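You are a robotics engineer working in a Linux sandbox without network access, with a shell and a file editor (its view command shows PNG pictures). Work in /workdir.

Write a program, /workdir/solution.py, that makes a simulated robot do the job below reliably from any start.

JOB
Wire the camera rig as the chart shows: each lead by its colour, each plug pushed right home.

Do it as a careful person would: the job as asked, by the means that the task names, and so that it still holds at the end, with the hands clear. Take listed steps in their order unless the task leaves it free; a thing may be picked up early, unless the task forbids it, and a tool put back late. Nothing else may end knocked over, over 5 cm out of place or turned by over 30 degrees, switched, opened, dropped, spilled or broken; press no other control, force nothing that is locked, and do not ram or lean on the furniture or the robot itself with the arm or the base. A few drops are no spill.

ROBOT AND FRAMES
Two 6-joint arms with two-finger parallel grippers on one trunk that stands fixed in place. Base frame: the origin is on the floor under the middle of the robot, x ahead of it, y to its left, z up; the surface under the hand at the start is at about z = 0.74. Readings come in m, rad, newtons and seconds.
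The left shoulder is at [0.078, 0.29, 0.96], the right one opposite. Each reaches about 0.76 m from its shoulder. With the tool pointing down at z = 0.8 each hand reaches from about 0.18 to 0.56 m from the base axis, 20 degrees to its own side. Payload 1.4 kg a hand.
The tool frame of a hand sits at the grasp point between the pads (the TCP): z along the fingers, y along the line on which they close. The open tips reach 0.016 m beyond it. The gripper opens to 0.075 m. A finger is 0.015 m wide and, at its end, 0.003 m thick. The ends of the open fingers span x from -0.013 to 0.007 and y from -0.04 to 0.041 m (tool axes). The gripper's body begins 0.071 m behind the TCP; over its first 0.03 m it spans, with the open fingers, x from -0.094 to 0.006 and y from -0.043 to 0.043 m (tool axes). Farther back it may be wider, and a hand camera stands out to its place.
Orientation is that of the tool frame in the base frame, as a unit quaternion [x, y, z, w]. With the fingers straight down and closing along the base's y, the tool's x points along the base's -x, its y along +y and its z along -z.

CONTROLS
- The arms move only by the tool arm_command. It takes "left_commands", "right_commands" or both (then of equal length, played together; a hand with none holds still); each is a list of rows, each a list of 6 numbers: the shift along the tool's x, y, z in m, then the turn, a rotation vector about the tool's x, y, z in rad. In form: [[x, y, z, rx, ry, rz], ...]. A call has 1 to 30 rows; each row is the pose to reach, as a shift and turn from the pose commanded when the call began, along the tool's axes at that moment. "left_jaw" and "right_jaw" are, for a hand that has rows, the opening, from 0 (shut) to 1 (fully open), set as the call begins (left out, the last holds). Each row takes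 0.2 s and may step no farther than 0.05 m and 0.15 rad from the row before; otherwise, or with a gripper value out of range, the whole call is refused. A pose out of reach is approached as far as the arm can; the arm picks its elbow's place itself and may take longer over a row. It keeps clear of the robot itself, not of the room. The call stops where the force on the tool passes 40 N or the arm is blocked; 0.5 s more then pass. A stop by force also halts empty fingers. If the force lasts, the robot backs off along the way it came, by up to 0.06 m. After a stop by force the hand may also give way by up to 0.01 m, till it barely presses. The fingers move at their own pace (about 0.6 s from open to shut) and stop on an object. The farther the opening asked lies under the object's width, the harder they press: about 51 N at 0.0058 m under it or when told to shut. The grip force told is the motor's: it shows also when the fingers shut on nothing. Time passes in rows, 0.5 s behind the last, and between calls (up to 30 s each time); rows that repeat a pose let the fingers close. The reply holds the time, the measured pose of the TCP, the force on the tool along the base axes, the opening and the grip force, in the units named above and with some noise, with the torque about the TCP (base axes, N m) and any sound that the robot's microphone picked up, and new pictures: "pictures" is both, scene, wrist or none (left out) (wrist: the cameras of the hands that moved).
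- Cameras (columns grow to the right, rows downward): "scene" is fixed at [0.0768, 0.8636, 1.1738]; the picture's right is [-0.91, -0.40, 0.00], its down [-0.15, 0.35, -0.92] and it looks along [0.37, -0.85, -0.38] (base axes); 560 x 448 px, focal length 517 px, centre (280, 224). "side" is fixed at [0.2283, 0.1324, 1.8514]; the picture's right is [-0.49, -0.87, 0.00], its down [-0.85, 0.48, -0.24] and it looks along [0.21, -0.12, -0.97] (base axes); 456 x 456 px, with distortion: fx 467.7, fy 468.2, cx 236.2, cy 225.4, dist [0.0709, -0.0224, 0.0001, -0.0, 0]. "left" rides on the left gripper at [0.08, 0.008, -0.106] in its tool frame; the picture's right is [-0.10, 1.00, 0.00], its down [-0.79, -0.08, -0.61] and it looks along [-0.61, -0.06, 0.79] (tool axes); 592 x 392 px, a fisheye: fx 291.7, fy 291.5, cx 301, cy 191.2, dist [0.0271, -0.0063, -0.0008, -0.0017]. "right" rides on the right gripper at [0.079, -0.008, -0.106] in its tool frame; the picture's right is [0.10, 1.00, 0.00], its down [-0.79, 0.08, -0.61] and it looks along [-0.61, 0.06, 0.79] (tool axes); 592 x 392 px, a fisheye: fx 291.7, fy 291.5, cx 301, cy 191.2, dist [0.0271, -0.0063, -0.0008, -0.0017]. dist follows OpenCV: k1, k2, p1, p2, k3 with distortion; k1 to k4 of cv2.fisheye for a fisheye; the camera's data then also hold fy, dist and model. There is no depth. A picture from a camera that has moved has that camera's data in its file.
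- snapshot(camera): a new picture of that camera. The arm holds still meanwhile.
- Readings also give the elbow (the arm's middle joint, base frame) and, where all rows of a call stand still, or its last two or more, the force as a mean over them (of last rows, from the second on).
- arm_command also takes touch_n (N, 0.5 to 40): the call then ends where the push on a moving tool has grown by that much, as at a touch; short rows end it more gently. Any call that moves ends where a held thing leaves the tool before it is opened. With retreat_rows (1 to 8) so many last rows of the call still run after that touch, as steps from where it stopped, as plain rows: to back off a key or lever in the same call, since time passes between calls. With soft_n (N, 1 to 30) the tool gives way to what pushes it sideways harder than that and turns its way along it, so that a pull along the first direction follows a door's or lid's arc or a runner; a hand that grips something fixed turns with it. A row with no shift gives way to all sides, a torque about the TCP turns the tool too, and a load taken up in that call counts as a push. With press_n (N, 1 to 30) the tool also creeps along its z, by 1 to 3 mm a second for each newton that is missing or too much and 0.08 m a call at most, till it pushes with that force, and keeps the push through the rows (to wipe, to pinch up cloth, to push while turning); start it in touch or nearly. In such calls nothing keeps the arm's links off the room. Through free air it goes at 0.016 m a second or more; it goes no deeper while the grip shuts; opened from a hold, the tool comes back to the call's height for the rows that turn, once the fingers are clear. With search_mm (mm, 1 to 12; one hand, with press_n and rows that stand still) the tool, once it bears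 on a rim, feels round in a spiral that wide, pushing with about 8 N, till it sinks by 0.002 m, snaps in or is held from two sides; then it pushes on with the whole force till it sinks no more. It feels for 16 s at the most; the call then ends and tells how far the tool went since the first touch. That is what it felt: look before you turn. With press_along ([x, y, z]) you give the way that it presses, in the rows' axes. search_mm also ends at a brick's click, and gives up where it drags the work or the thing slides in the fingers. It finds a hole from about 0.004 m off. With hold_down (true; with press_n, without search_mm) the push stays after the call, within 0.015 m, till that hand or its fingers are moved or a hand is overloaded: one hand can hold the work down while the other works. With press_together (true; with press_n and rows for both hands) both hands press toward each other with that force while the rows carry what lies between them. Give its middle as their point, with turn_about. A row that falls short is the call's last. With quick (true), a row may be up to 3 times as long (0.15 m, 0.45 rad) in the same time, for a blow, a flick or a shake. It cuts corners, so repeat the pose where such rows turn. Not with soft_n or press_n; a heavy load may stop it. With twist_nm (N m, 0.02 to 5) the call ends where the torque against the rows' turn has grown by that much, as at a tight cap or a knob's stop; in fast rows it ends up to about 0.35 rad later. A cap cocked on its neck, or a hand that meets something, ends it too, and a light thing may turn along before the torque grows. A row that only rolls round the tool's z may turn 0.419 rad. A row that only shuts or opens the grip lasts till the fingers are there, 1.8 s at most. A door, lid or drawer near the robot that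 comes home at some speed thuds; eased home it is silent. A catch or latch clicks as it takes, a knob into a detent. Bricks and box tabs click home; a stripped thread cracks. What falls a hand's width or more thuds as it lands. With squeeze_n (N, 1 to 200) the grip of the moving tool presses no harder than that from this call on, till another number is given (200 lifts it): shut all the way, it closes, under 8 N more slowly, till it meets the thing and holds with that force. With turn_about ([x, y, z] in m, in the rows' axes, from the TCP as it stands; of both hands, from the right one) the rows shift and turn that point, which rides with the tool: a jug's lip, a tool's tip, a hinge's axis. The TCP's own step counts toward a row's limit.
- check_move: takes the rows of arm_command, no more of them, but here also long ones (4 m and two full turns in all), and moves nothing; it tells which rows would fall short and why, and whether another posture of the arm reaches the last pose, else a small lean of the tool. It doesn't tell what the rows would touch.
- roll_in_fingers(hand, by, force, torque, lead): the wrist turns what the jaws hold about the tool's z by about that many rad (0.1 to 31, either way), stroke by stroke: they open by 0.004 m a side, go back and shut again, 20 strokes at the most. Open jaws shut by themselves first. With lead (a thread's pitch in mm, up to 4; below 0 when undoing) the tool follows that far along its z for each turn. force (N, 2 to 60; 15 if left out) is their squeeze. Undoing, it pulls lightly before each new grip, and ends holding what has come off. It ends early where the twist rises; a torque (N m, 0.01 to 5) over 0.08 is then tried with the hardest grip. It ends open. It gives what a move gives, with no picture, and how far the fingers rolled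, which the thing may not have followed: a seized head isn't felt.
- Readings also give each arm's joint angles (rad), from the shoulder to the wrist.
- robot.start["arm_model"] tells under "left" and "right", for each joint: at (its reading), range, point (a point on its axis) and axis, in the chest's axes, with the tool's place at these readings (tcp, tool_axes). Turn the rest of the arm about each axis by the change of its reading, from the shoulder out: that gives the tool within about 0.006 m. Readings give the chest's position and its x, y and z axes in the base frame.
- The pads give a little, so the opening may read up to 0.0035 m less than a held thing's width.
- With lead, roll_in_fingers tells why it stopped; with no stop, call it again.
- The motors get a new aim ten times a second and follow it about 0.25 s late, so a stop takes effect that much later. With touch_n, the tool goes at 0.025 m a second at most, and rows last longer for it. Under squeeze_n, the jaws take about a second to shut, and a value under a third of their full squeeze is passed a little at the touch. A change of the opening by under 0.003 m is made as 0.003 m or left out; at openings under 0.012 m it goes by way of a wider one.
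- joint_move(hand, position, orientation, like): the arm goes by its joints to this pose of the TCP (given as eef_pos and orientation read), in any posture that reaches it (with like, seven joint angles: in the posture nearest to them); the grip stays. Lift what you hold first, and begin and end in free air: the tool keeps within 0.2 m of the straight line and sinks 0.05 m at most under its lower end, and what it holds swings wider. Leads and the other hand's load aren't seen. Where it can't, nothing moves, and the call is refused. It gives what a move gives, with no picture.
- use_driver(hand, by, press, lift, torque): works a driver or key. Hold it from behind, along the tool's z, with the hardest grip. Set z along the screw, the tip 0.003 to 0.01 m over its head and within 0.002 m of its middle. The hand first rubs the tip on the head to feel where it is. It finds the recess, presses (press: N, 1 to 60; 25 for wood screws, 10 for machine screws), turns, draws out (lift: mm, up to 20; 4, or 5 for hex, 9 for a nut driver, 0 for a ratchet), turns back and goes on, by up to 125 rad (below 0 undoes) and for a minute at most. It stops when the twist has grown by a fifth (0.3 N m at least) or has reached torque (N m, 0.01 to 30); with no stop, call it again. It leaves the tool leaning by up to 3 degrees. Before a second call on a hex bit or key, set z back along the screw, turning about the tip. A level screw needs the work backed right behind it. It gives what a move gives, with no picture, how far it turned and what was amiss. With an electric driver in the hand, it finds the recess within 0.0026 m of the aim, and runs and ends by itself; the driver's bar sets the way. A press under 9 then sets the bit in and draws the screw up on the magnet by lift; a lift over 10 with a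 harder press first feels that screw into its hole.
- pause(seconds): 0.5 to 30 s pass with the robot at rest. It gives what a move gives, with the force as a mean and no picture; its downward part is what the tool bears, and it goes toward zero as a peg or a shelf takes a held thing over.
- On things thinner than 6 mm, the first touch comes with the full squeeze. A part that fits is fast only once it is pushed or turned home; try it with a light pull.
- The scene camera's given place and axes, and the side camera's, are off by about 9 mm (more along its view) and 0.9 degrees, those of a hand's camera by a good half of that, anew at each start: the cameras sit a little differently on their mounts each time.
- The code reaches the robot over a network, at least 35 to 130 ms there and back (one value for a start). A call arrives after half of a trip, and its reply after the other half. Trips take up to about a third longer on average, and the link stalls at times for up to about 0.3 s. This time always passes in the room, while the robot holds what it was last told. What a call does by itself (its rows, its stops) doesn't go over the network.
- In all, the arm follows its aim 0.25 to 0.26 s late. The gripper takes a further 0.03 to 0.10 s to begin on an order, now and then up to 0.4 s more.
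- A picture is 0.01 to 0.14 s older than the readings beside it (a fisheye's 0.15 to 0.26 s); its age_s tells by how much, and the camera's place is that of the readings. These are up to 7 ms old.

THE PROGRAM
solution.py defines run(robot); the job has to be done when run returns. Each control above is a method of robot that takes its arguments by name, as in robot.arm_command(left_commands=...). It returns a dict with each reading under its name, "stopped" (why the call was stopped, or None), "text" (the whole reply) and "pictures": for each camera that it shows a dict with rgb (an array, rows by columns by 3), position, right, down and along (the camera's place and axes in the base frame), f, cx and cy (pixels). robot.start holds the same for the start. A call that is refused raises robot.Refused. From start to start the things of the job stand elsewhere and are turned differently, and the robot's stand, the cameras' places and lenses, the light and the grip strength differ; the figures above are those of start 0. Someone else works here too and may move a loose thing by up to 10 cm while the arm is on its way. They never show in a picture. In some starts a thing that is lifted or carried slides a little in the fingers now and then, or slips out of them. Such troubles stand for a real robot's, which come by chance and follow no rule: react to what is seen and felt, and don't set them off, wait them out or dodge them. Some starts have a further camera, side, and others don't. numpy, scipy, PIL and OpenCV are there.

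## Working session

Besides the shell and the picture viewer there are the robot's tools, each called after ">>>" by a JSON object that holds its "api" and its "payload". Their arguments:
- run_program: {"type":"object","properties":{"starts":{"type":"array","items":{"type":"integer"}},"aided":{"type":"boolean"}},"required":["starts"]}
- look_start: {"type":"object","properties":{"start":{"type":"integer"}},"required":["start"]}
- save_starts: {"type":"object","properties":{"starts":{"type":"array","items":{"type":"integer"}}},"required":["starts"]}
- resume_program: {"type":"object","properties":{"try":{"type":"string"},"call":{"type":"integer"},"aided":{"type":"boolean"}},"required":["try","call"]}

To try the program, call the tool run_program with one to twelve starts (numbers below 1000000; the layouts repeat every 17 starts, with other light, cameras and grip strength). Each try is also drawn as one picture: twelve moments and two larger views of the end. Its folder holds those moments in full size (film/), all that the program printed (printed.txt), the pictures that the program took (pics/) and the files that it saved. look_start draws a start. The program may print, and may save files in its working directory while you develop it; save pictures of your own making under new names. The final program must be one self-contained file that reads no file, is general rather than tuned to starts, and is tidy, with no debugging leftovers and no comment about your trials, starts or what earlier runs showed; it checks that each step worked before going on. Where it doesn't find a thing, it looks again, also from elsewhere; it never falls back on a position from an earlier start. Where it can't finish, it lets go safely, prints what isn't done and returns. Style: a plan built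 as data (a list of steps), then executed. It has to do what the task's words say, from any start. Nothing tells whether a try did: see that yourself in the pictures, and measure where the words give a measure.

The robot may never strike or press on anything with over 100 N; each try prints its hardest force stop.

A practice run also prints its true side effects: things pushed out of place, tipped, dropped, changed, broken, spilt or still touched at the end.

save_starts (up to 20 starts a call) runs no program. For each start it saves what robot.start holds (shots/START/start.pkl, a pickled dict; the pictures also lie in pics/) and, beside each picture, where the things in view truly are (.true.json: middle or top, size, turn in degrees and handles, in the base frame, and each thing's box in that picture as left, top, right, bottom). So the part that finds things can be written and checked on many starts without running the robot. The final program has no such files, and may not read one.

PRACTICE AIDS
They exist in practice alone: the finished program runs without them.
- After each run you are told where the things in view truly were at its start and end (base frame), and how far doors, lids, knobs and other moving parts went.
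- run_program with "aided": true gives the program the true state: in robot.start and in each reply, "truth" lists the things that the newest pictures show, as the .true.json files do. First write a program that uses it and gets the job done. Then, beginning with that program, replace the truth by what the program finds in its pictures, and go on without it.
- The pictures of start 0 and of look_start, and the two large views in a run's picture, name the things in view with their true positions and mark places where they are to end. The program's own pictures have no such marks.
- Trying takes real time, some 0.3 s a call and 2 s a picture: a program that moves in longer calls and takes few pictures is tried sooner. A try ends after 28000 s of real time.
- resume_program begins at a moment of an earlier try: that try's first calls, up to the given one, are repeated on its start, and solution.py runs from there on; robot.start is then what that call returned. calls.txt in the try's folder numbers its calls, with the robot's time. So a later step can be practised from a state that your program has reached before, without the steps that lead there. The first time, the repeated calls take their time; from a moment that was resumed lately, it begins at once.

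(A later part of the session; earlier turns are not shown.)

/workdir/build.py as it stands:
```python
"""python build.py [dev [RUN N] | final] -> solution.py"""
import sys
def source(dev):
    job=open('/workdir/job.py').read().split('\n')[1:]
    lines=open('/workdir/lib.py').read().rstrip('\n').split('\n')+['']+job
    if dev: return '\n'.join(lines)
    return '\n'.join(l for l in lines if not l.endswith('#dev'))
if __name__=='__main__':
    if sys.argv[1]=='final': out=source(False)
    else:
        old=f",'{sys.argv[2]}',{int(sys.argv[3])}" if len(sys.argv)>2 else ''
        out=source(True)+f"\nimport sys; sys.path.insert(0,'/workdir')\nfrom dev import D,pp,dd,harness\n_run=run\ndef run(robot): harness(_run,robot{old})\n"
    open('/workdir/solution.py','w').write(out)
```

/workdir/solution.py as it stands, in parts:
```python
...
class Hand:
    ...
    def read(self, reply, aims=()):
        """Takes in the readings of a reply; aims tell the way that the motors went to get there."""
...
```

```bash
cd /workdir && sed -n 470,930p job.py
```

```text
        D.keep('rig', view, [], side, 'mount', dd(hand.mount.minus(nominal)), round(agreeing, 2), view.patches, pp(hand.base.inv()))  #dev
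        for y in (0.33, 0.08):
            view = self.look(tool_pose((-0.11, y * hand.sign, 0.04), 0, 25 * DEG))
            D.keep('cal', view, [], view.patches, view.jump)  #dev

    def survey(self, side):
        for y in (0.06, 0.18, 0.30, 0.42):
            self.look_out(y * self.hands[side].sign, LOOKOUTS[0], side)

    def look_out(self, y, lookout, side):
        x, z, tilt, jaw = lookout
        goal = tool_pose((x, y, z), 0, tilt * DEG)
        if self.hands[side].reaches(goal):
            self.use(side)
            self.note(self.look(*self.route(goal), jaw=jaw))

    # ---- steps: wiring

    def wire(self):
        """Chooses the next piece of work, till all plugs are in or nothing is left to try."""
        if any([hand.heard("pop") for hand in self.hands.values()]) and self.checks < 8:
            return [("check_all",), ("wire",)]
        if self.stale and self.loose:
            return [("glance",), ("wire",)]
        lost = [colour for colour in WIRING if len(self.lying(colour)) < self.missing(colour)]
        for colour in lost:
            if not self.searches[colour]:
                return [("search", colour), ("wire",)]
        for (most_tries, most_searches), (colour, sockets) in itertools.product(((7, 2), (12, 4)), WIRING.items()):
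            choices = [(plug, socket) for socket in sockets for plug in self.lying(colour)
                       if socket not in self.seated and self.tries[socket] < most_tries]
            if choices:
                return [("approach", *min(choices, key=lambda choice: self.cost(*choice))), ("wire",)]
            if colour in lost and self.searches[colour] < most_searches:
                return [("search", colour), ("wire",)]
        if not self.checked and self.checks < 8:
            return [("check_all",), ("wire",)]

    def glance(self):
        """Looks over the part of the table where the work goes on, since one lead drags others along."""
        self.stale = False
        middle = np.mean([plug.middle[1] for plug in next(filter(None, map(self.lying, WIRING)))]) + 0.03
        for y in sorted((middle - 0.045, middle + 0.045), key=lambda y: abs(y - self.hand.tool.p[1]) if self.hand else y):
            sides = [side for side in self.sides_near(y) if self.hands[side].reaches(tool_pose((LOOKOUTS[0][0], y, LOOKOUTS[0][1])))]
            if sides:
                self.look_out(y, LOOKOUTS[0], self.hand.side if self.hand and self.hand.side in sides else sides[0])

    def search(self, colour):
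        """Looks from one place after another till the plugs of a colour are accounted for."""
        self.searches[colour] += 1
        D.say('===== search', colour)  #dev
        middle = np.mean([socket_pose(socket).p[1] for socket in WIRING[colour]]) + 0.03 * (self.searches[colour] - 1)
        for lookout, step in itertools.product(LOOKOUTS, (0, 1, -1, 2, -2)):
            self.look_out(middle + 0.08 * step, lookout, self.sides_near(middle + 0.03 * step)[0])
            if len(self.lying(colour)) == self.missing(colour):
                return
        return [("check_all",)]

    def outlook(self, plug, side):
        """Makes ready the hand, if possible of that side, that can look at a plug from close by; gives its pose."""
        x, y = np.clip(plug.middle[0] - 0.015, -0.2, -0.065), np.clip(plug.middle[1], -0.5, 0.5)
        for ahead, side, tilt, share in itertools.product((0, 0.04), (side, *self.hands), (12, 25, 0, -12), (1, 0.5, 0)):
            goal = tool_pose((min(x + ahead, -0.065), y, CLEAR_Z), share * np.clip(plug.pose.yaw, -0.9, 0.9), tilt * DEG)
            if self.hands[side].reaches(goal):
                self.use(side)
                return goal
        self.loose.remove(plug)
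        raise Setback("the plug is out of reach")

    def inspect(self, plug, side):
        """Looks at a plug from close by; gives it as it is found there."""
        for _ in range(3):
            view = self.look(*self.route(self.outlook(plug, side)), jaw=0.06)
            shifts = {other: np.linalg.norm(other.middle - plug.middle)
                      for other in self.note(view) if other.colour == plug.colour}
            nearest = min(shifts, key=shifts.get, default=None)
            unseen = plug in self.loose
            if unseen:
                self.loose.remove(plug)
            if nearest and shifts[nearest] < 0.025:
                return nearest
            again = Plug(plug.colour, plug.shape, plug.pose, 0.0, Ground(view))
            plug = again if len(again.trail) > 3 else plug
            if unseen and len(plug.trail) > 3:
                self.loose.append(plug)
                self.awkward.add(plug.colour)
                return plug
            if not nearest:
                break
            plug = nearest
        raise Setback("the plug is not where it was")

    def approach(self, plug, socket):
        """Plans the work on one plug: room for its cord first, then into its socket, or else to a handier place."""
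        self.checked = False
        D.say('=====', plug.colour, socket, pp(plug.pose), 'try', self.tries[socket] + 1)  #dev
        if not self.in_way(plug, socket):
            self.tries[socket] += 1
            plug = self.inspect(plug, self.fitter(plug, socket) or self.sides_near(plug.middle[1])[0])
        for other in self.in_way(plug, socket):
            self.clearings[socket] += 1
            other, least = self.first_to_clear(other, socket)
            seen = self.inspect(other, self.sides_near(other.middle[1])[0])
            empty = [end for end in WIRING[other.colour] if end not in self.seated and end != socket]
            return self.tow(seen, empty[0], least, {socket}) if np.linalg.norm(seen.middle - other.middle) < 0.008 else []
        side = self.fitter(plug, socket)
        untidy = (plug.grip.clutter > 0.3 or plug.covered > 0.1) and self.tries[socket] % 3 != 0
        if not side or untidy or plug.shape.on_edge or plug.colour in self.awkward:
            return self.tow(plug, socket, TOW + 0.01 * min(self.tries[socket] - 1, 4), set())
        return [("pick", plug, plug.grip, side, socket), ("carry", socket), ("insert", socket), ("release",),
                ("confirm", socket)]

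    def tow(self, plug, socket, least, planned):
        """The steps that move a plug, which is meant for socket, to a clear place."""
        self.awkward.discard(plug.colour)
        side, grip = self.tow_grip(plug)
        D.say('tow', plug.colour, side, pp(plug.pose), pp(grip.spot), round(grip.tilt / DEG), grip.flipped, round(grip.clutter, 2))  #dev
        return [("pick", plug, grip, side, socket), ("put_down", least, planned), ("release",), ("look_back",)]

    def pick(self, plug, grip, side, socket):
        """Lowers the fingers round a plug or its cord till they touch the table, and shuts them."""
        hand, shape, pose, exact = self.use(side), plug.shape, plug.pose, grip is plug.grip
        room, lead = (grip.jaw - grip.width) / 2, np.zeros(3)

        def setback(why):
            self.awkward.add(plug.colour)
            self.failed_spots.append(plug.pose @ grip.spot.p)
            return Setback(why)

        def sight(view, pose, depth):
            spread = spread_about(pose, view, (depth, 0.004, 0.01, 0.01, 0.1))
            seen, agreeing = shape.seek(view, plug.mix, pose, spread) if grip.on_body else plug.seek_cord(view, grip.spot)
            D.keep('pick', view, [(shape, seen)], view.patches, view.jump, 'plug', pp(seen), round(agreeing, 2), 'off', dd(hand.tool.minus(seen @ grip.tool)), hand.force)  #dev
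            if agreeing > 0.4:
                pose = flat_pose(seen.p, seen.yaw)
            elif exact or not grip.on_body and hand.tool.minus(pose @ grip.tool)[2] > 0.01:
                plug.trail = []
                raise setback("the lead is not under the hand")
            miss = hand.tool.minus(pose @ grip.tool)
            return pose, (pose @ grip.spot).R.T @ miss[:3], miss[5]

        for _ in range(4):
            aside = self.sidestep(pose, grip, socket_pose(socket).p[1])
            parting = aside is not None and aside.any()
            goal = pose @ grip.tool.shifted(z=shape.height + 0.002 if parting else 0.022)
            if parting: D.say('parting', aside * 1e3)  #dev
            view = self.look(*(self.route(goal.shifted(*aside)) + [goal] if parting else self.route(goal)), jaw=grip.jaw)
            pose, miss, turn = sight(view, pose, 0.004)
            if abs(miss[1]) < 0.004 and abs(miss[0]) < 0.01 and abs(turn) < 5 * DEG:
                break
        for attempt in range(4):
            goal = (pose @ grip.tool).shifted(*lead)
            view = self.look(goal.shifted(z=0.012), goal.shifted(z=-0.004), slow=1, press=np.zeros(6))
            lead = lead - 0.6 * np.clip(hand.tool.p - (pose @ grip.tool).p, -0.006, 0.006) * (1, 1, 0)
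            pose, miss, turn = sight(view, pose, 0.004)
            if miss[2] > 0.009 and hand.force[2] > 5 and (attempt or abs(miss[1]) < room):
                break
            propped = max(0, -miss[2] - 0.0012)
            if miss[2] < 0.003:
                pose, miss, turn = sight(view, slide(pose, view, 2, miss[2] + propped), 0.0002)
            if miss[2] < (0.003 if exact else 0.006) and abs(miss[1]) < room and -0.005 < miss[0] < 0.003 and abs(turn) < 6 * DEG:
                break
            lead[2] -= 0.002 * (miss[2] > 0.003 and hand.force[2] < 4)
        if miss[2] > (0.003 if exact else 0.007) or abs(miss[1]) > room + 0.002 or abs(miss[0]) > 0.006:
            raise setback("the fingers do not get down beside the plug")
        view = self.settle(hand.send([hand.aim] * 6, jaw=0.0, look=True))
        D.say('width', hand.width, hand.reply[hand.side + '_grasp_force'])  #dev
        widths = [posture.width for posture in self.postures[plug.colour]] if grip.on_body else [grip.width]
        if not min(widths) - 0.004 < hand.width < max(widths) + (0.0005 if exact else 0.004):
            raise setback("the grip is not on the plug alone")
        plug.held, plug.taken, plug.socket, hand.load = hand.tool.inv() @ pose, grip, socket, plug
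        plug.on_edge = len(widths) > 1 and hand.width < min(widths) + 0.001
        self.loose.remove(plug)
        if exact and plug.on_edge:
            raise Setback("the plug lies on its edge")
        if exact:
            self.measure_grip(view, slide(pose, view, 2, hand.tool.minus(pose @ grip.tool)[2] + propped))

    def refit(self, view, expected, pose, agreeing):
        """A fit of the held plug, or, if that is poor, a better one from among the ways it can have slid and tipped."""
        if agreeing > 0.75:
            return pose, agreeing
        plug, pivot = self.hand.load, Pose((-HOLD_AT, 0, 0))
        spread = spread_in_hand(expected, view, (0.3, 4, 0.3, 0.5, 8, 0.7))
        starts = [expected @ pivot @ Pose((0, 0, z * MM), rotation((0, pitch * DEG, 0))) @ pivot.inv()
                  for z in (-5, -2.5, 0, 2.5, 5) for pitch in (-12, -6, 0, 6, 12)]
        best = max((plug.shape.fit(view, plug.mix, expected, spread, (4, 3, 2, 1.5), start) for start in starts),
                   key=lambda fit: fit[1])
        return best if best[1] > agreeing + 0.1 else (pose, agreeing)

    def measure_grip(self, view, pose):
        """Finds how a plug that was just taken, and still lies on the table, sits in the fingers."""
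        tool, plug = self.hand.tool, self.hand.load
        expected = tool @ pinched(tool.inv() @ pose)
        fit = plug.shape.seek(view, plug.mix, expected, spread_in_hand(expected, view, (0.2, 2, 0.5, 0.6, 0.5, 1)))
        pose, agreeing = self.refit(view, expected, *fit)
        plug.held = tool.inv() @ pose
        D.keep('held', view, [(plug.shape, pose)], view.patches, dd(pose.minus(expected)), round(fit[1], 2), round(agreeing, 2), 'nominal', pp(plug.grip.tool @ plug.held))  #dev
        if agreeing < 0.45:
            raise Setback("the plug is not to be made out in the fingers")

    def way_to(self, goal):
        """Waypoints that draw the held plug from under whatever lies over it, and take it over goal no higher than need be."""
        hand, plug, cords = self.hand, self.hand.load, self.hanging()
        pose = hand.tool @ plug.held

        def top_near(pose):
            return cords[gaps(cords, plug.spine(pose)) < 0.02, 2].max(initial=Ground.LEVEL)

        outline = pose @ np.vstack(plug.shape.parts)
        overhead = any(self.clearance(outline * (1, 1, 0) + (0, 0, z)) < 0.008 for z in (-0.004, 0.004))
        back = min((-0.056 if overhead else -0.02) - outline[:, 0].max(), 0)
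        snared = pose.p[2] < -0.02 and (plug.covered > 0.02 or top_near(pose) > Ground.LEVEL)
        draws = [(min(-by * pose.R[0, 0], back), -by * pose.R[1, 0], 0.004) for by in (0.03 * snared, 0.015 * snared, 0)]
        pose = pose.shifted(*next((draw for draw in draws if hand.reaches(hand.tool.shifted(*draw))), draws[-1]))
        span = goal.minus(pose)
        way = [pose.nudged(span * share) for share in np.linspace(0, 1, 2 + int(np.linalg.norm(span[:3]) / 0.014))]
        heights = np.array([max(step.p[2], top_near(step) + LIFT) if plug.taken.on_body else pose.p[2] for step in way])
        heights = np.minimum(np.maximum.accumulate(heights), np.maximum.accumulate(heights[::-1])[::-1])
        D.say('way', pp(pose)[:3], 'snared' * int(snared), 'top', round(heights.max() * 1e3))  #dev
        return [step @ plug.held.inv() for step in [pose] + [step.shifted(z=z - step.p[2]) for step, z in zip(way, heights)]]

    def tool_for(self, socket, depth, aside):
        """The tool's pose at which the held plug's nose is so deep in a socket, and so far off its middle."""
        plug = self.hand.load
        return socket_pose(socket).shifted(depth - plug.shape.nose, *aside) @ plug.held.inv()

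    def nose_offset(self, socket):
        plug = self.hand.load
        return self.hand.tool @ plug.held @ np.array([plug.shape.nose, 0, 0]) - socket_pose(socket).p

    def land(self, socket, waypoints, depth, aim, press=None):
        """Brings the nose straight to a point before a socket, and learns by how much to lead it next time."""
        hand, plug = self.hand, self.hand.load
        run_in = [self.tool_for(socket, depth - back, aim + plug.lead) for back in (0.004, 0)]
        view = hand.land(*waypoints, *run_in, press=press)
        if hand.stopped:
            raise Setback("the arm met something")
        lag = self.nose_offset(socket)[1:] - aim  #dev
        plug.lead = np.clip(plug.lead - 0.7 * (self.nose_offset(socket)[1:] - aim), -0.005, 0.005)
        self.settle(view)
        if plug.colour == "white":
            self.check_rear(view)
        else:
            self.follow_grip(view)
        D.say('land', aim * 1e3, 'lag', lag * 1e3, 'lead', plug.lead * 1e3, 'nose', self.nose_offset(socket) * 1e3, self.hand.force)  #dev
        return view

    def carry(self, socket):
        """Brings the held plug before its socket; a white one is first looked at with the table behind it."""
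        hand, plug = self.hand, self.hand.load
        before = self.tool_for(socket, -0.02, (0, 0))
        if plug.colour == "white":
            view = self.look(*self.way_to(socket_pose(socket) @ Pose((-0.075, 0, -0.006), rotation((0, 20 * DEG, 0)))))
            self.follow_grip(view)
            plug.rear = (hand.tool @ plug.held).inv() @ self.fit_rear(view, hand.tool @ plug.held)[0]
        way = [] if plug.colour == "white" else self.way_to(before @ plug.held)
        self.land(socket, way + [before], -0.008, MM * np.array(AIMS[plug.shape.kind][:2]))

    def fit_rear(self, view, expected):
        shape = self.hand.load.shape
        spread = spread_in_hand(expected, view, (0.2, 2, 0.3, 0.3, 0.3, 0.3))
        return shape.behind(-shape.length).fit(view, BRIGHT, expected, spread, (4, 3, 2, 1.5))

    def check_rear(self, view):
        """Only the rear of a white plug shows against the pale devices: enough to notice a slip, but not to follow it."""
        hand, plug = self.hand, self.hand.load
        expected = hand.tool @ plug.held @ plug.rear
        pose, agreeing = self.fit_rear(view, expected)
        D.keep('grip', view, [(plug.shape, pose)], view.patches, view.jump, 'rear', round(np.linalg.norm(pose.p - expected.p) * 1e3, 1), round(agreeing, 2), hand.width)  #dev
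        if hand.width < plug.shape.width - 0.005 or agreeing < 0.3 or np.linalg.norm(pose.p - expected.p) > 0.0016:
            raise Setback("the plug has shifted in the fingers")

    def follow_grip(self, view):
        """Looks whether the plug has slid in the fingers, and follows it if it has."""
        hand, plug = self.hand, self.hand.load
        if hand.width < plug.shape.width - 0.005:
            raise Setback("the plug slipped out")
        expected, nose = hand.tool @ plug.held, np.array([plug.shape.nose, 0, 0])
        spread = spread_in_hand(expected, view, (0.2, 1, 0.3, 0.5, 1.5, 0.7))
        pose, agreeing = self.refit(view, expected, *plug.shape.fit(view, plug.mix, expected, spread, (3, 2, 1.5, 1.5)))
        D.keep('grip', view, [(plug.shape, pose)], view.patches, view.jump, 'change', dd(pose.minus(expected)), round(agreeing, 2), hand.width)  #dev
        if np.linalg.norm(pose @ nose - expected @ nose) > 0.0004:
            plug.held = hand.tool.inv() @ pose
        off = (plug.held @ plug.grip.tool).minus(Pose())
        if agreeing < 0.4 or np.linalg.norm(off[:3]) > 0.011 or np.linalg.norm(off[3:]) > 10 * DEG:
            raise Setback("the plug has shifted in the fingers")

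    def push(self, socket, forces, realign=False):
        """Presses the held plug along its socket with one force after another; gives how deep the nose is then."""
        hand = self.hand
        rest = hand.joints_for(self.tool_for(socket, self.nose_offset(socket)[0], (0, 0))) if realign else hand.q
        newton = hand.lead_for(np.array([1.0, 0, 0]), socket_pose(socket).p)
        view = self.settle(hand.send([rest - hand.sag + force * newton for force in forces], quick=True, look=True))
        D.keep('push', view, [(hand.load.shape, hand.tool @ hand.load.held)], max(forces), view.patches, view.jump, 'nose', self.nose_offset(socket) * 1e3, pp(hand.tool @ hand.load.held)[3:], hand.force, D.truth(hand, hand.load.colour), hand.sounds, str(hand.stopped)[11:16])  #dev
        return self.nose_offset(socket)[0]

    def drive(self, socket, snapped=False):
        """Pushes the entered plug, harder each time, till it is heard and seen to be home; tells whether it is."""
        hand, nose, before = self.hand, self.hand.load.shape.nose, 0.0
        for forces in PUSHES:
            depth = self.push(socket, forces, realign=forces is not PUSHES[0])
            snapped |= hand.heard("snap", "click")
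            if snapped and (depth > nose - 0.0009 or nose - 0.0018 < depth < before + 0.0003):
                return True
            if depth < 0.0015:
                return False
            before = depth
        return depth > nose - (0.0035 if snapped else 0.0015)

    def ease(self):
        """Takes the strain off the arm."""
        hand = self.hand
        rest = hand.motors - hand.sag
        hand.send([hand.aim + (rest - hand.aim) * share for share in (0.5, 0.9, 0.9)])

    def insert(self, socket):
        """Sets the nose on the likeliest spot, time after time, till it is felt to enter; then pushes it home."""
        hand, plug = self.hand, self.hand.load
        spots = lattice(*[np.arange(-3.5, 3.6, 0.1) * MM] * 2, 0)[:, :2]
        first, scatter = MM * np.reshape(AIMS[plug.shape.kind], (2, 2))
        chances = (1 + (((spots - first) / scatter) ** 2).sum(1) / 4) ** -3
        hand.heard("snap", "click")
        for _ in range(11):
            depth, *aside = self.nose_offset(socket)
            back = [self.tool_for(socket, -0.004, aside)] if depth > -0.003 else []
            press = hand.lead_for(np.array([2.0, 0, 0]), socket_pose(socket).p)
            view = self.land(socket, back, 0.001, spots[chances.argmax()], press)
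            # The touch tells the one thing that the camera cannot: how far along the line of sight the plug sits.
            plug.held = hand.tool.inv() @ slide(hand.tool @ plug.held, view, 0, -self.nose_offset(socket)[0])
            D.say('    at', self.nose_offset(socket)[1:] * 1e3)  #dev
            chances *= 1 - 0.8 * np.exp(-(np.linalg.norm(spots - self.nose_offset(socket)[1:], axis=1) / 0.0009) ** 4)
            entered = self.push(socket, FEEL) > 0.0007
            if entered and self.drive(socket):
                return
            self.ease()
            if entered or hand.adrift:
                self.look(self.tool_for(socket, -0.03, self.nose_offset(socket)[1:]), slow=1, press=np.zeros(6))
                if self.nose_offset(socket)[0] > 0:
                    return
                hand.resync()
        raise Setback("the plug does not go in")

    def release(self):
        """Opens the fingers without strain and lifts them clear; on the way they topple a plug that stands on its edge."""
        hand, plug = self.hand, self.hand.load
        self.ease()
        hand.load, self.stale = None, True
        hand.send([hand.motors - hand.sag] * 3, jaw=hand.width + 0.013)
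        if plug.on_edge:
            self.topples += 1
            level = hand.tool.shifted(z=TABLE_Z + 0.0125 - (hand.tool @ FINGER)[:, 2].min())
            hand.move(level, level @ Pose((0, 0.021 if self.topples % 2 else -0.021, 0)), slow=1)
            D.say('topple', (hand.tool @ FINGER)[:, 2].min() * 1e3 - TABLE_Z * 1e3)  #dev
        hand.move(hand.tool.shifted(-0.004, 0, 0.02), hand.tool.shifted(-0.01, 0, CLEAR_Z - hand.tool.p[2]), hold=0)
        hand.resync()

    def put_down(self, least, planned):
        """Lays the held plug on a clear part of the table."""
        hand, plug = self.hand, self.hand.load
        place = self.free_place(plug, least, planned)
        D.say('put down', pp(place))  #dev
        goal = place @ plug.taken.tool
        hand.move(*self.way_to(place), goal.shifted(z=0.004), goal, slow=1, press=np.zeros(6))
        self.loose.append(Plug(plug.colour, plug.shape, place, 0.0, plug.ground))

    def look_back(self):
        """Looks where the plug that was put down has come to rest."""
        self.note(self.look(*self.route(self.outlook(self.loose[-1], self.hand.side)), jaw=0.06))

    def confirm(self, socket):
        """Looks whether the plug has stayed in its socket."""
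        self.seated.add(socket)
        self.proud.discard(socket)
        self.searches[self.wiring[socket]] = 0
        view = self.look(tool_pose((-0.055, socket_pose(socket).p[1], 0.05), 0, 22 * DEG), jaw=0.06)
        if not self.home(self.plug_in(view, socket)):
            return [("check", [socket])]
        self.note(view)

    def check_all(self):
        self.checks, self.checked = self.checks + 1, True
        sockets = list(SOCKETS)[::1 if self.hand and self.hand.side == "left" else -1]
        return [("check", sockets[a:b]) for a, b in ((0, 3), (3, 7), (7, 11), (11, 14))]

    def check(self, sockets):
        """Looks at some neighbouring sockets from above, and again at any whose plug does not seem home."""
        ys = {socket: socket_pose(socket).p[1] for socket in sockets}
        found = {socket: [] for socket in sockets}
        for shift in (None, -0.03, 0.04):
            doubtful = [socket for socket in sockets if not self.home(found[socket])
                        and (shift is None or socket in self.seated or found[socket])]
            if not doubtful:
                break
            y = np.mean([ys[socket] for socket in doubtful]) + (shift or 0)
            self.use(self.sides_near(np.mean(list(ys.values())))[0])
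            view = self.look(*self.route(tool_pose((-0.015, y, 0.078), 0, 20 * DEG)), jaw=0.0)
            for socket in doubtful:
                found[socket] += self.plug_in(view, socket)
        self.seated = (self.seated - set(sockets)) | {socket for socket in sockets if found[socket]}
        self.proud = (self.proud - set(sockets)) | {socket for socket in sockets
                                                    if found[socket] and not self.home(found[socket])}
        return [step for socket in sockets if socket in self.proud and self.tries[socket] < 12
                for step in (("press_home", socket, found[socket][-1]), ("release",), ("confirm", socket))]

    def press_home(self, socket, pose):
        """Takes hold of a plug that stands out of its socket and pushes it in."""
        D.say('===== press home', socket, pp(pose))  #dev
        hand, colour = self.use(self.sides_near(pose.p[1])[0]), self.wiring[socket]
        grip, self.checked = Grip(self.shapes[colour]), False
        self.tries[socket] += 2
        straight = socket_pose(socket).shifted(pose.p[0])
        askew = abs((pose @ grip.spot).p[1] - straight.p[1])
        self.look(*self.route((straight @ grip.tool).shifted(z=0.02)), jaw=grip.jaw + 2.5 * askew)
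        view = self.look(straight @ grip.tool, slow=1)
        hand.send([hand.aim] * 6, jaw=0.0)
        plug = Plug(colour, self.shapes[colour], straight, 1.0, Ground(view))
        plug.held, plug.taken, plug.socket, hand.load = hand.tool.inv() @ straight, grip, socket, plug
        self.push(socket, FEEL)
        self.drive(socket, snapped=True)

    def recover(self):
        """Lets go of whatever is held, on the table, and lifts the hand."""
        hand, self.stale = self.hand, True
        if hand and hand.load and hand.width > (0.008 if hand.load.taken.on_body else 0.002):
            with contextlib.suppress(*self.troubles):
                self.ease()
                self.put_down(0.0, set())
            self.release()
        elif hand:
            hand.load = None
            hand.send([hand.motors - hand.sag] * 3, jaw=min(hand.width + 0.01, 0.075))
            hand.move(hand.tool.shifted(z=max(0, CLEAR_Z - hand.tool.p[2])), hold=0)
            hand.resync()


def run(robot):
    job, setbacks = Job(robot), 0
    plan = [("park", "right"),
            ("calibrate", "left"), ("survey", "left"),
            ("calibrate", "right"), ("survey", "right"),
            ("wire",)]
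    while plan and setbacks < MOST_SETBACKS:
        action, *arguments = plan.pop(0)
        if action == "wire" and len(robot.log) > D.cap: break  #dev
        try:
            plan[:0] = getattr(job, action)(*arguments) or []
        except job.troubles as setback:
            print(f"{action}: {setback}")
            D.say('SETBACK', action, setback)  #dev
            if not isinstance(setback, Setback): D.say(__import__('traceback').format_exc())  #dev
            setbacks += 1
            job.recover()
            plan = [] if action == "calibrate" else plan if action == "survey" else [("wire",)]
    for side in sorted(job.hands, key=lambda side: job.hands[side] is not job.hand):
        job.park(side)
    undone = [socket for socket in job.wiring if socket not in job.seated - job.proud]
    print("Not plugged in: " + ", ".join(undone) if undone else "All plugs are in.")
```

```bash
cd /workdir && python build.py final && wc solution.py && python -c "import ast;ast.parse(open('solution.py').read())" && (python -m pyflakes solution.py 2>&1 | head) ; grep -n "D\.\|pp(\|dd(\|#dev" solution.py | head; awk 'length>125' solution.py | wc -l; cat dev.py; cat summ.py
```

```text
 1844 12199 98411 solution.py
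python3.13: No module named pyflakes
1491:                self.awkward.add(plug.colour)
1529:            self.awkward.add(plug.colour)
1763:        self.seated.add(socket)
10
"""Development helpers: recorder, replay, debug views."""
import pickle, glob, os, sys, time, json
import numpy as np, cv2
from scipy.spatial.transform import Rotation
np.set_printoptions(suppress=True,linewidth=250,precision=1,floatmode='fixed')
def pp(P): return np.r_[P.p*1000,np.degrees(Rotation.from_matrix(P.R).as_rotvec())]
def dd(d): return np.r_[d[:3]*1000,np.degrees(d[3:])]
def notes(r): return [l for l in r['text'].split('\n') if not l.startswith(('left_','right_','chest','t:','left joints','right joints'))]
def pack(r):
    r=dict(r); r['pictures']={k:{**p,'rgb':cv2.imencode('.png',p['rgb'],[cv2.IMWRITE_PNG_COMPRESSION,1])[1]} for k,p in r.get('pictures',{}).items()}
    return r
def unpack(r):
    r=dict(r); r['pictures']={k:{**p,'rgb':cv2.imdecode(p['rgb'],1)} for k,p in r['pictures'].items()}
    return r
def rundir(n):
    a,_,b=str(n).partition('.')
    return glob.glob(f'/workdir/runs/{int(a):03d}_'+(f'start{b}' if b else '*'))[0]
def load(n):
    f=open(rundir(n)+'/log.pkl','rb'); first=pickle.load(f)
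    if isinstance(first,tuple): return first
    log=[]
    try:
        while True: log.append(pickle.load(f))
    except (EOFError,pickle.UnpicklingError): return first,log
class Rec:
    """Records calls; replays the first n calls of an earlier run before it goes live."""
    def __init__(s,robot,run=None,n=0):
        s.r=robot; s.log=[]; s.old=[]; s.t=0
        s.Refused=robot.Refused if robot else RuntimeError
        if run is None: s.start=robot.start
        else:
            st,log=load(run); s.start=unpack(st); s.old=log[:n]
        s.f=open('log.pkl','wb') if robot else None
        s.put(pack(s.start))
    def put(s,x):
        if s.f: pickle.dump(x,s.f); s.f.flush()
    def __getattr__(s,n):
        def g(**k):
            i=len(s.log)
            if i<len(s.old):
                m,k0,r=s.old[i]; assert m==n,(i,m,n); s.put(s.old[i]); s.old[i]=None; r=unpack(r)
            else:
                if s.r is None: raise EOFError
                r=getattr(s.r,n)(**k); s.put((n,k,pack(r)))
            s.log.append(n)
            s.t=r.get('t',s.t); s.last=r
            if r.get('stopped') or r.get('heard') or 'short' in r['text']: D.say('  !!',n,[l[:90] for l in notes(r) if 'so far' not in l])
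            return r
        return g
    def save(s): pass
class D:
    robot=None; views=[]; store=False; out=None; cap=480
    @classmethod
    def say(c,*a): print(f'[{len(c.robot.log)}]',*a,file=c.out or sys.stdout,flush=True)
    @classmethod
    def keep(c,tag,view,plugs,*a):
        c.say(tag,*a)
        if c.store and c.store(len(c.robot.log),tag): c.views.append((len(c.robot.log),tag,view,list(plugs)))
    @classmethod
    def truth(c,hand,colour):
        return [(t['centre'],t.get('yaw'),t.get('tilt')) for t in hand.reply.get('truth',[]) if t['name']==colour+' plug' and t['centre'][2]>.76]
def show(view,plugs=(),scale=2,crop=None,front=None,mask=False,rot=True):
    im=np.clip(view.rgb*1.25,0,255).astype(np.uint8)
    if mask: im[view.open==0]//=2
    im=cv2.resize(im,None,fx=scale,fy=scale,interpolation=cv2.INTER_CUBIC)
    def dots(uv,c,r=0):
        for u in (uv+.5)*scale-.5:
            if np.isfinite(u).all() and abs(u).max()<1e4: cv2.circle(im,(round(u[0]),round(u[1])),r,c,-1)
    for shape,pose in plugs:
        if (view.camera.inv()@pose.p)[2]>.02: dots(view.project(shape.outline(view,pose)[-2]),(0,255,255))
    if front is not None: dots(view.project(front.points),(255,0,0),1)
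    if crop is not None:
        x0,y0,x1,y1=[int(c*scale) for c in crop]; im=im[max(y0,0):y1,max(x0,0):x1]
    return np.ascontiguousarray(np.rot90(im,2)) if rot else im
def harness(run,robot,old=None,n=0):
    D.robot=Rec(robot,old,n)
    if robot is not None: D.out=open('out.txt','w')
    import io,contextlib
    buf=io.StringIO()
    try:
        with contextlib.redirect_stdout(buf if robot is not None else sys.stdout): run(D.robot)
    finally:
        if robot is not None:
            L=buf.getvalue().strip().split('\n'); print(len(D.robot.log),'calls',len(L)-1,'setbacks;',L[-1])
"""python summ.py RUN: one line a start"""
import sys,re,glob,collections
for d in sorted(glob.glob(f'runs/{int(sys.argv[1]):03d}_*'),key=lambda d:int(d.split('start')[1])):
    L=open(d+'/out.txt').read().split('\n'); o=[]
    for l in L:
        m=re.match(r'\[(\d+)\] (===== search \w+|===== press home \S+|===== \w+|tow \w+|SETBACK .*)',l)
        if m:
            t=m[2]
            o.append(f'{m[1]}:'+t[6:8] if re.fullmatch(r'===== \w+',t) else '>'+t[4:6] if t[:3]=='tow' else '?'+t[13:15] if 'search' in t else f'PRESS({t[17:]})' if 'press' in t[:12] else '!'+t.split()[1]+'('+' '.join(t.split()[-2:])+')')
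        if re.match(r'\[\d+\] (topple|parting)',l): o.append(l.split()[1][:4].upper())
        if 'pop' in l and '!!' in l: o.append('POP')
    print(d.split('start')[1],' '.join(o))
```

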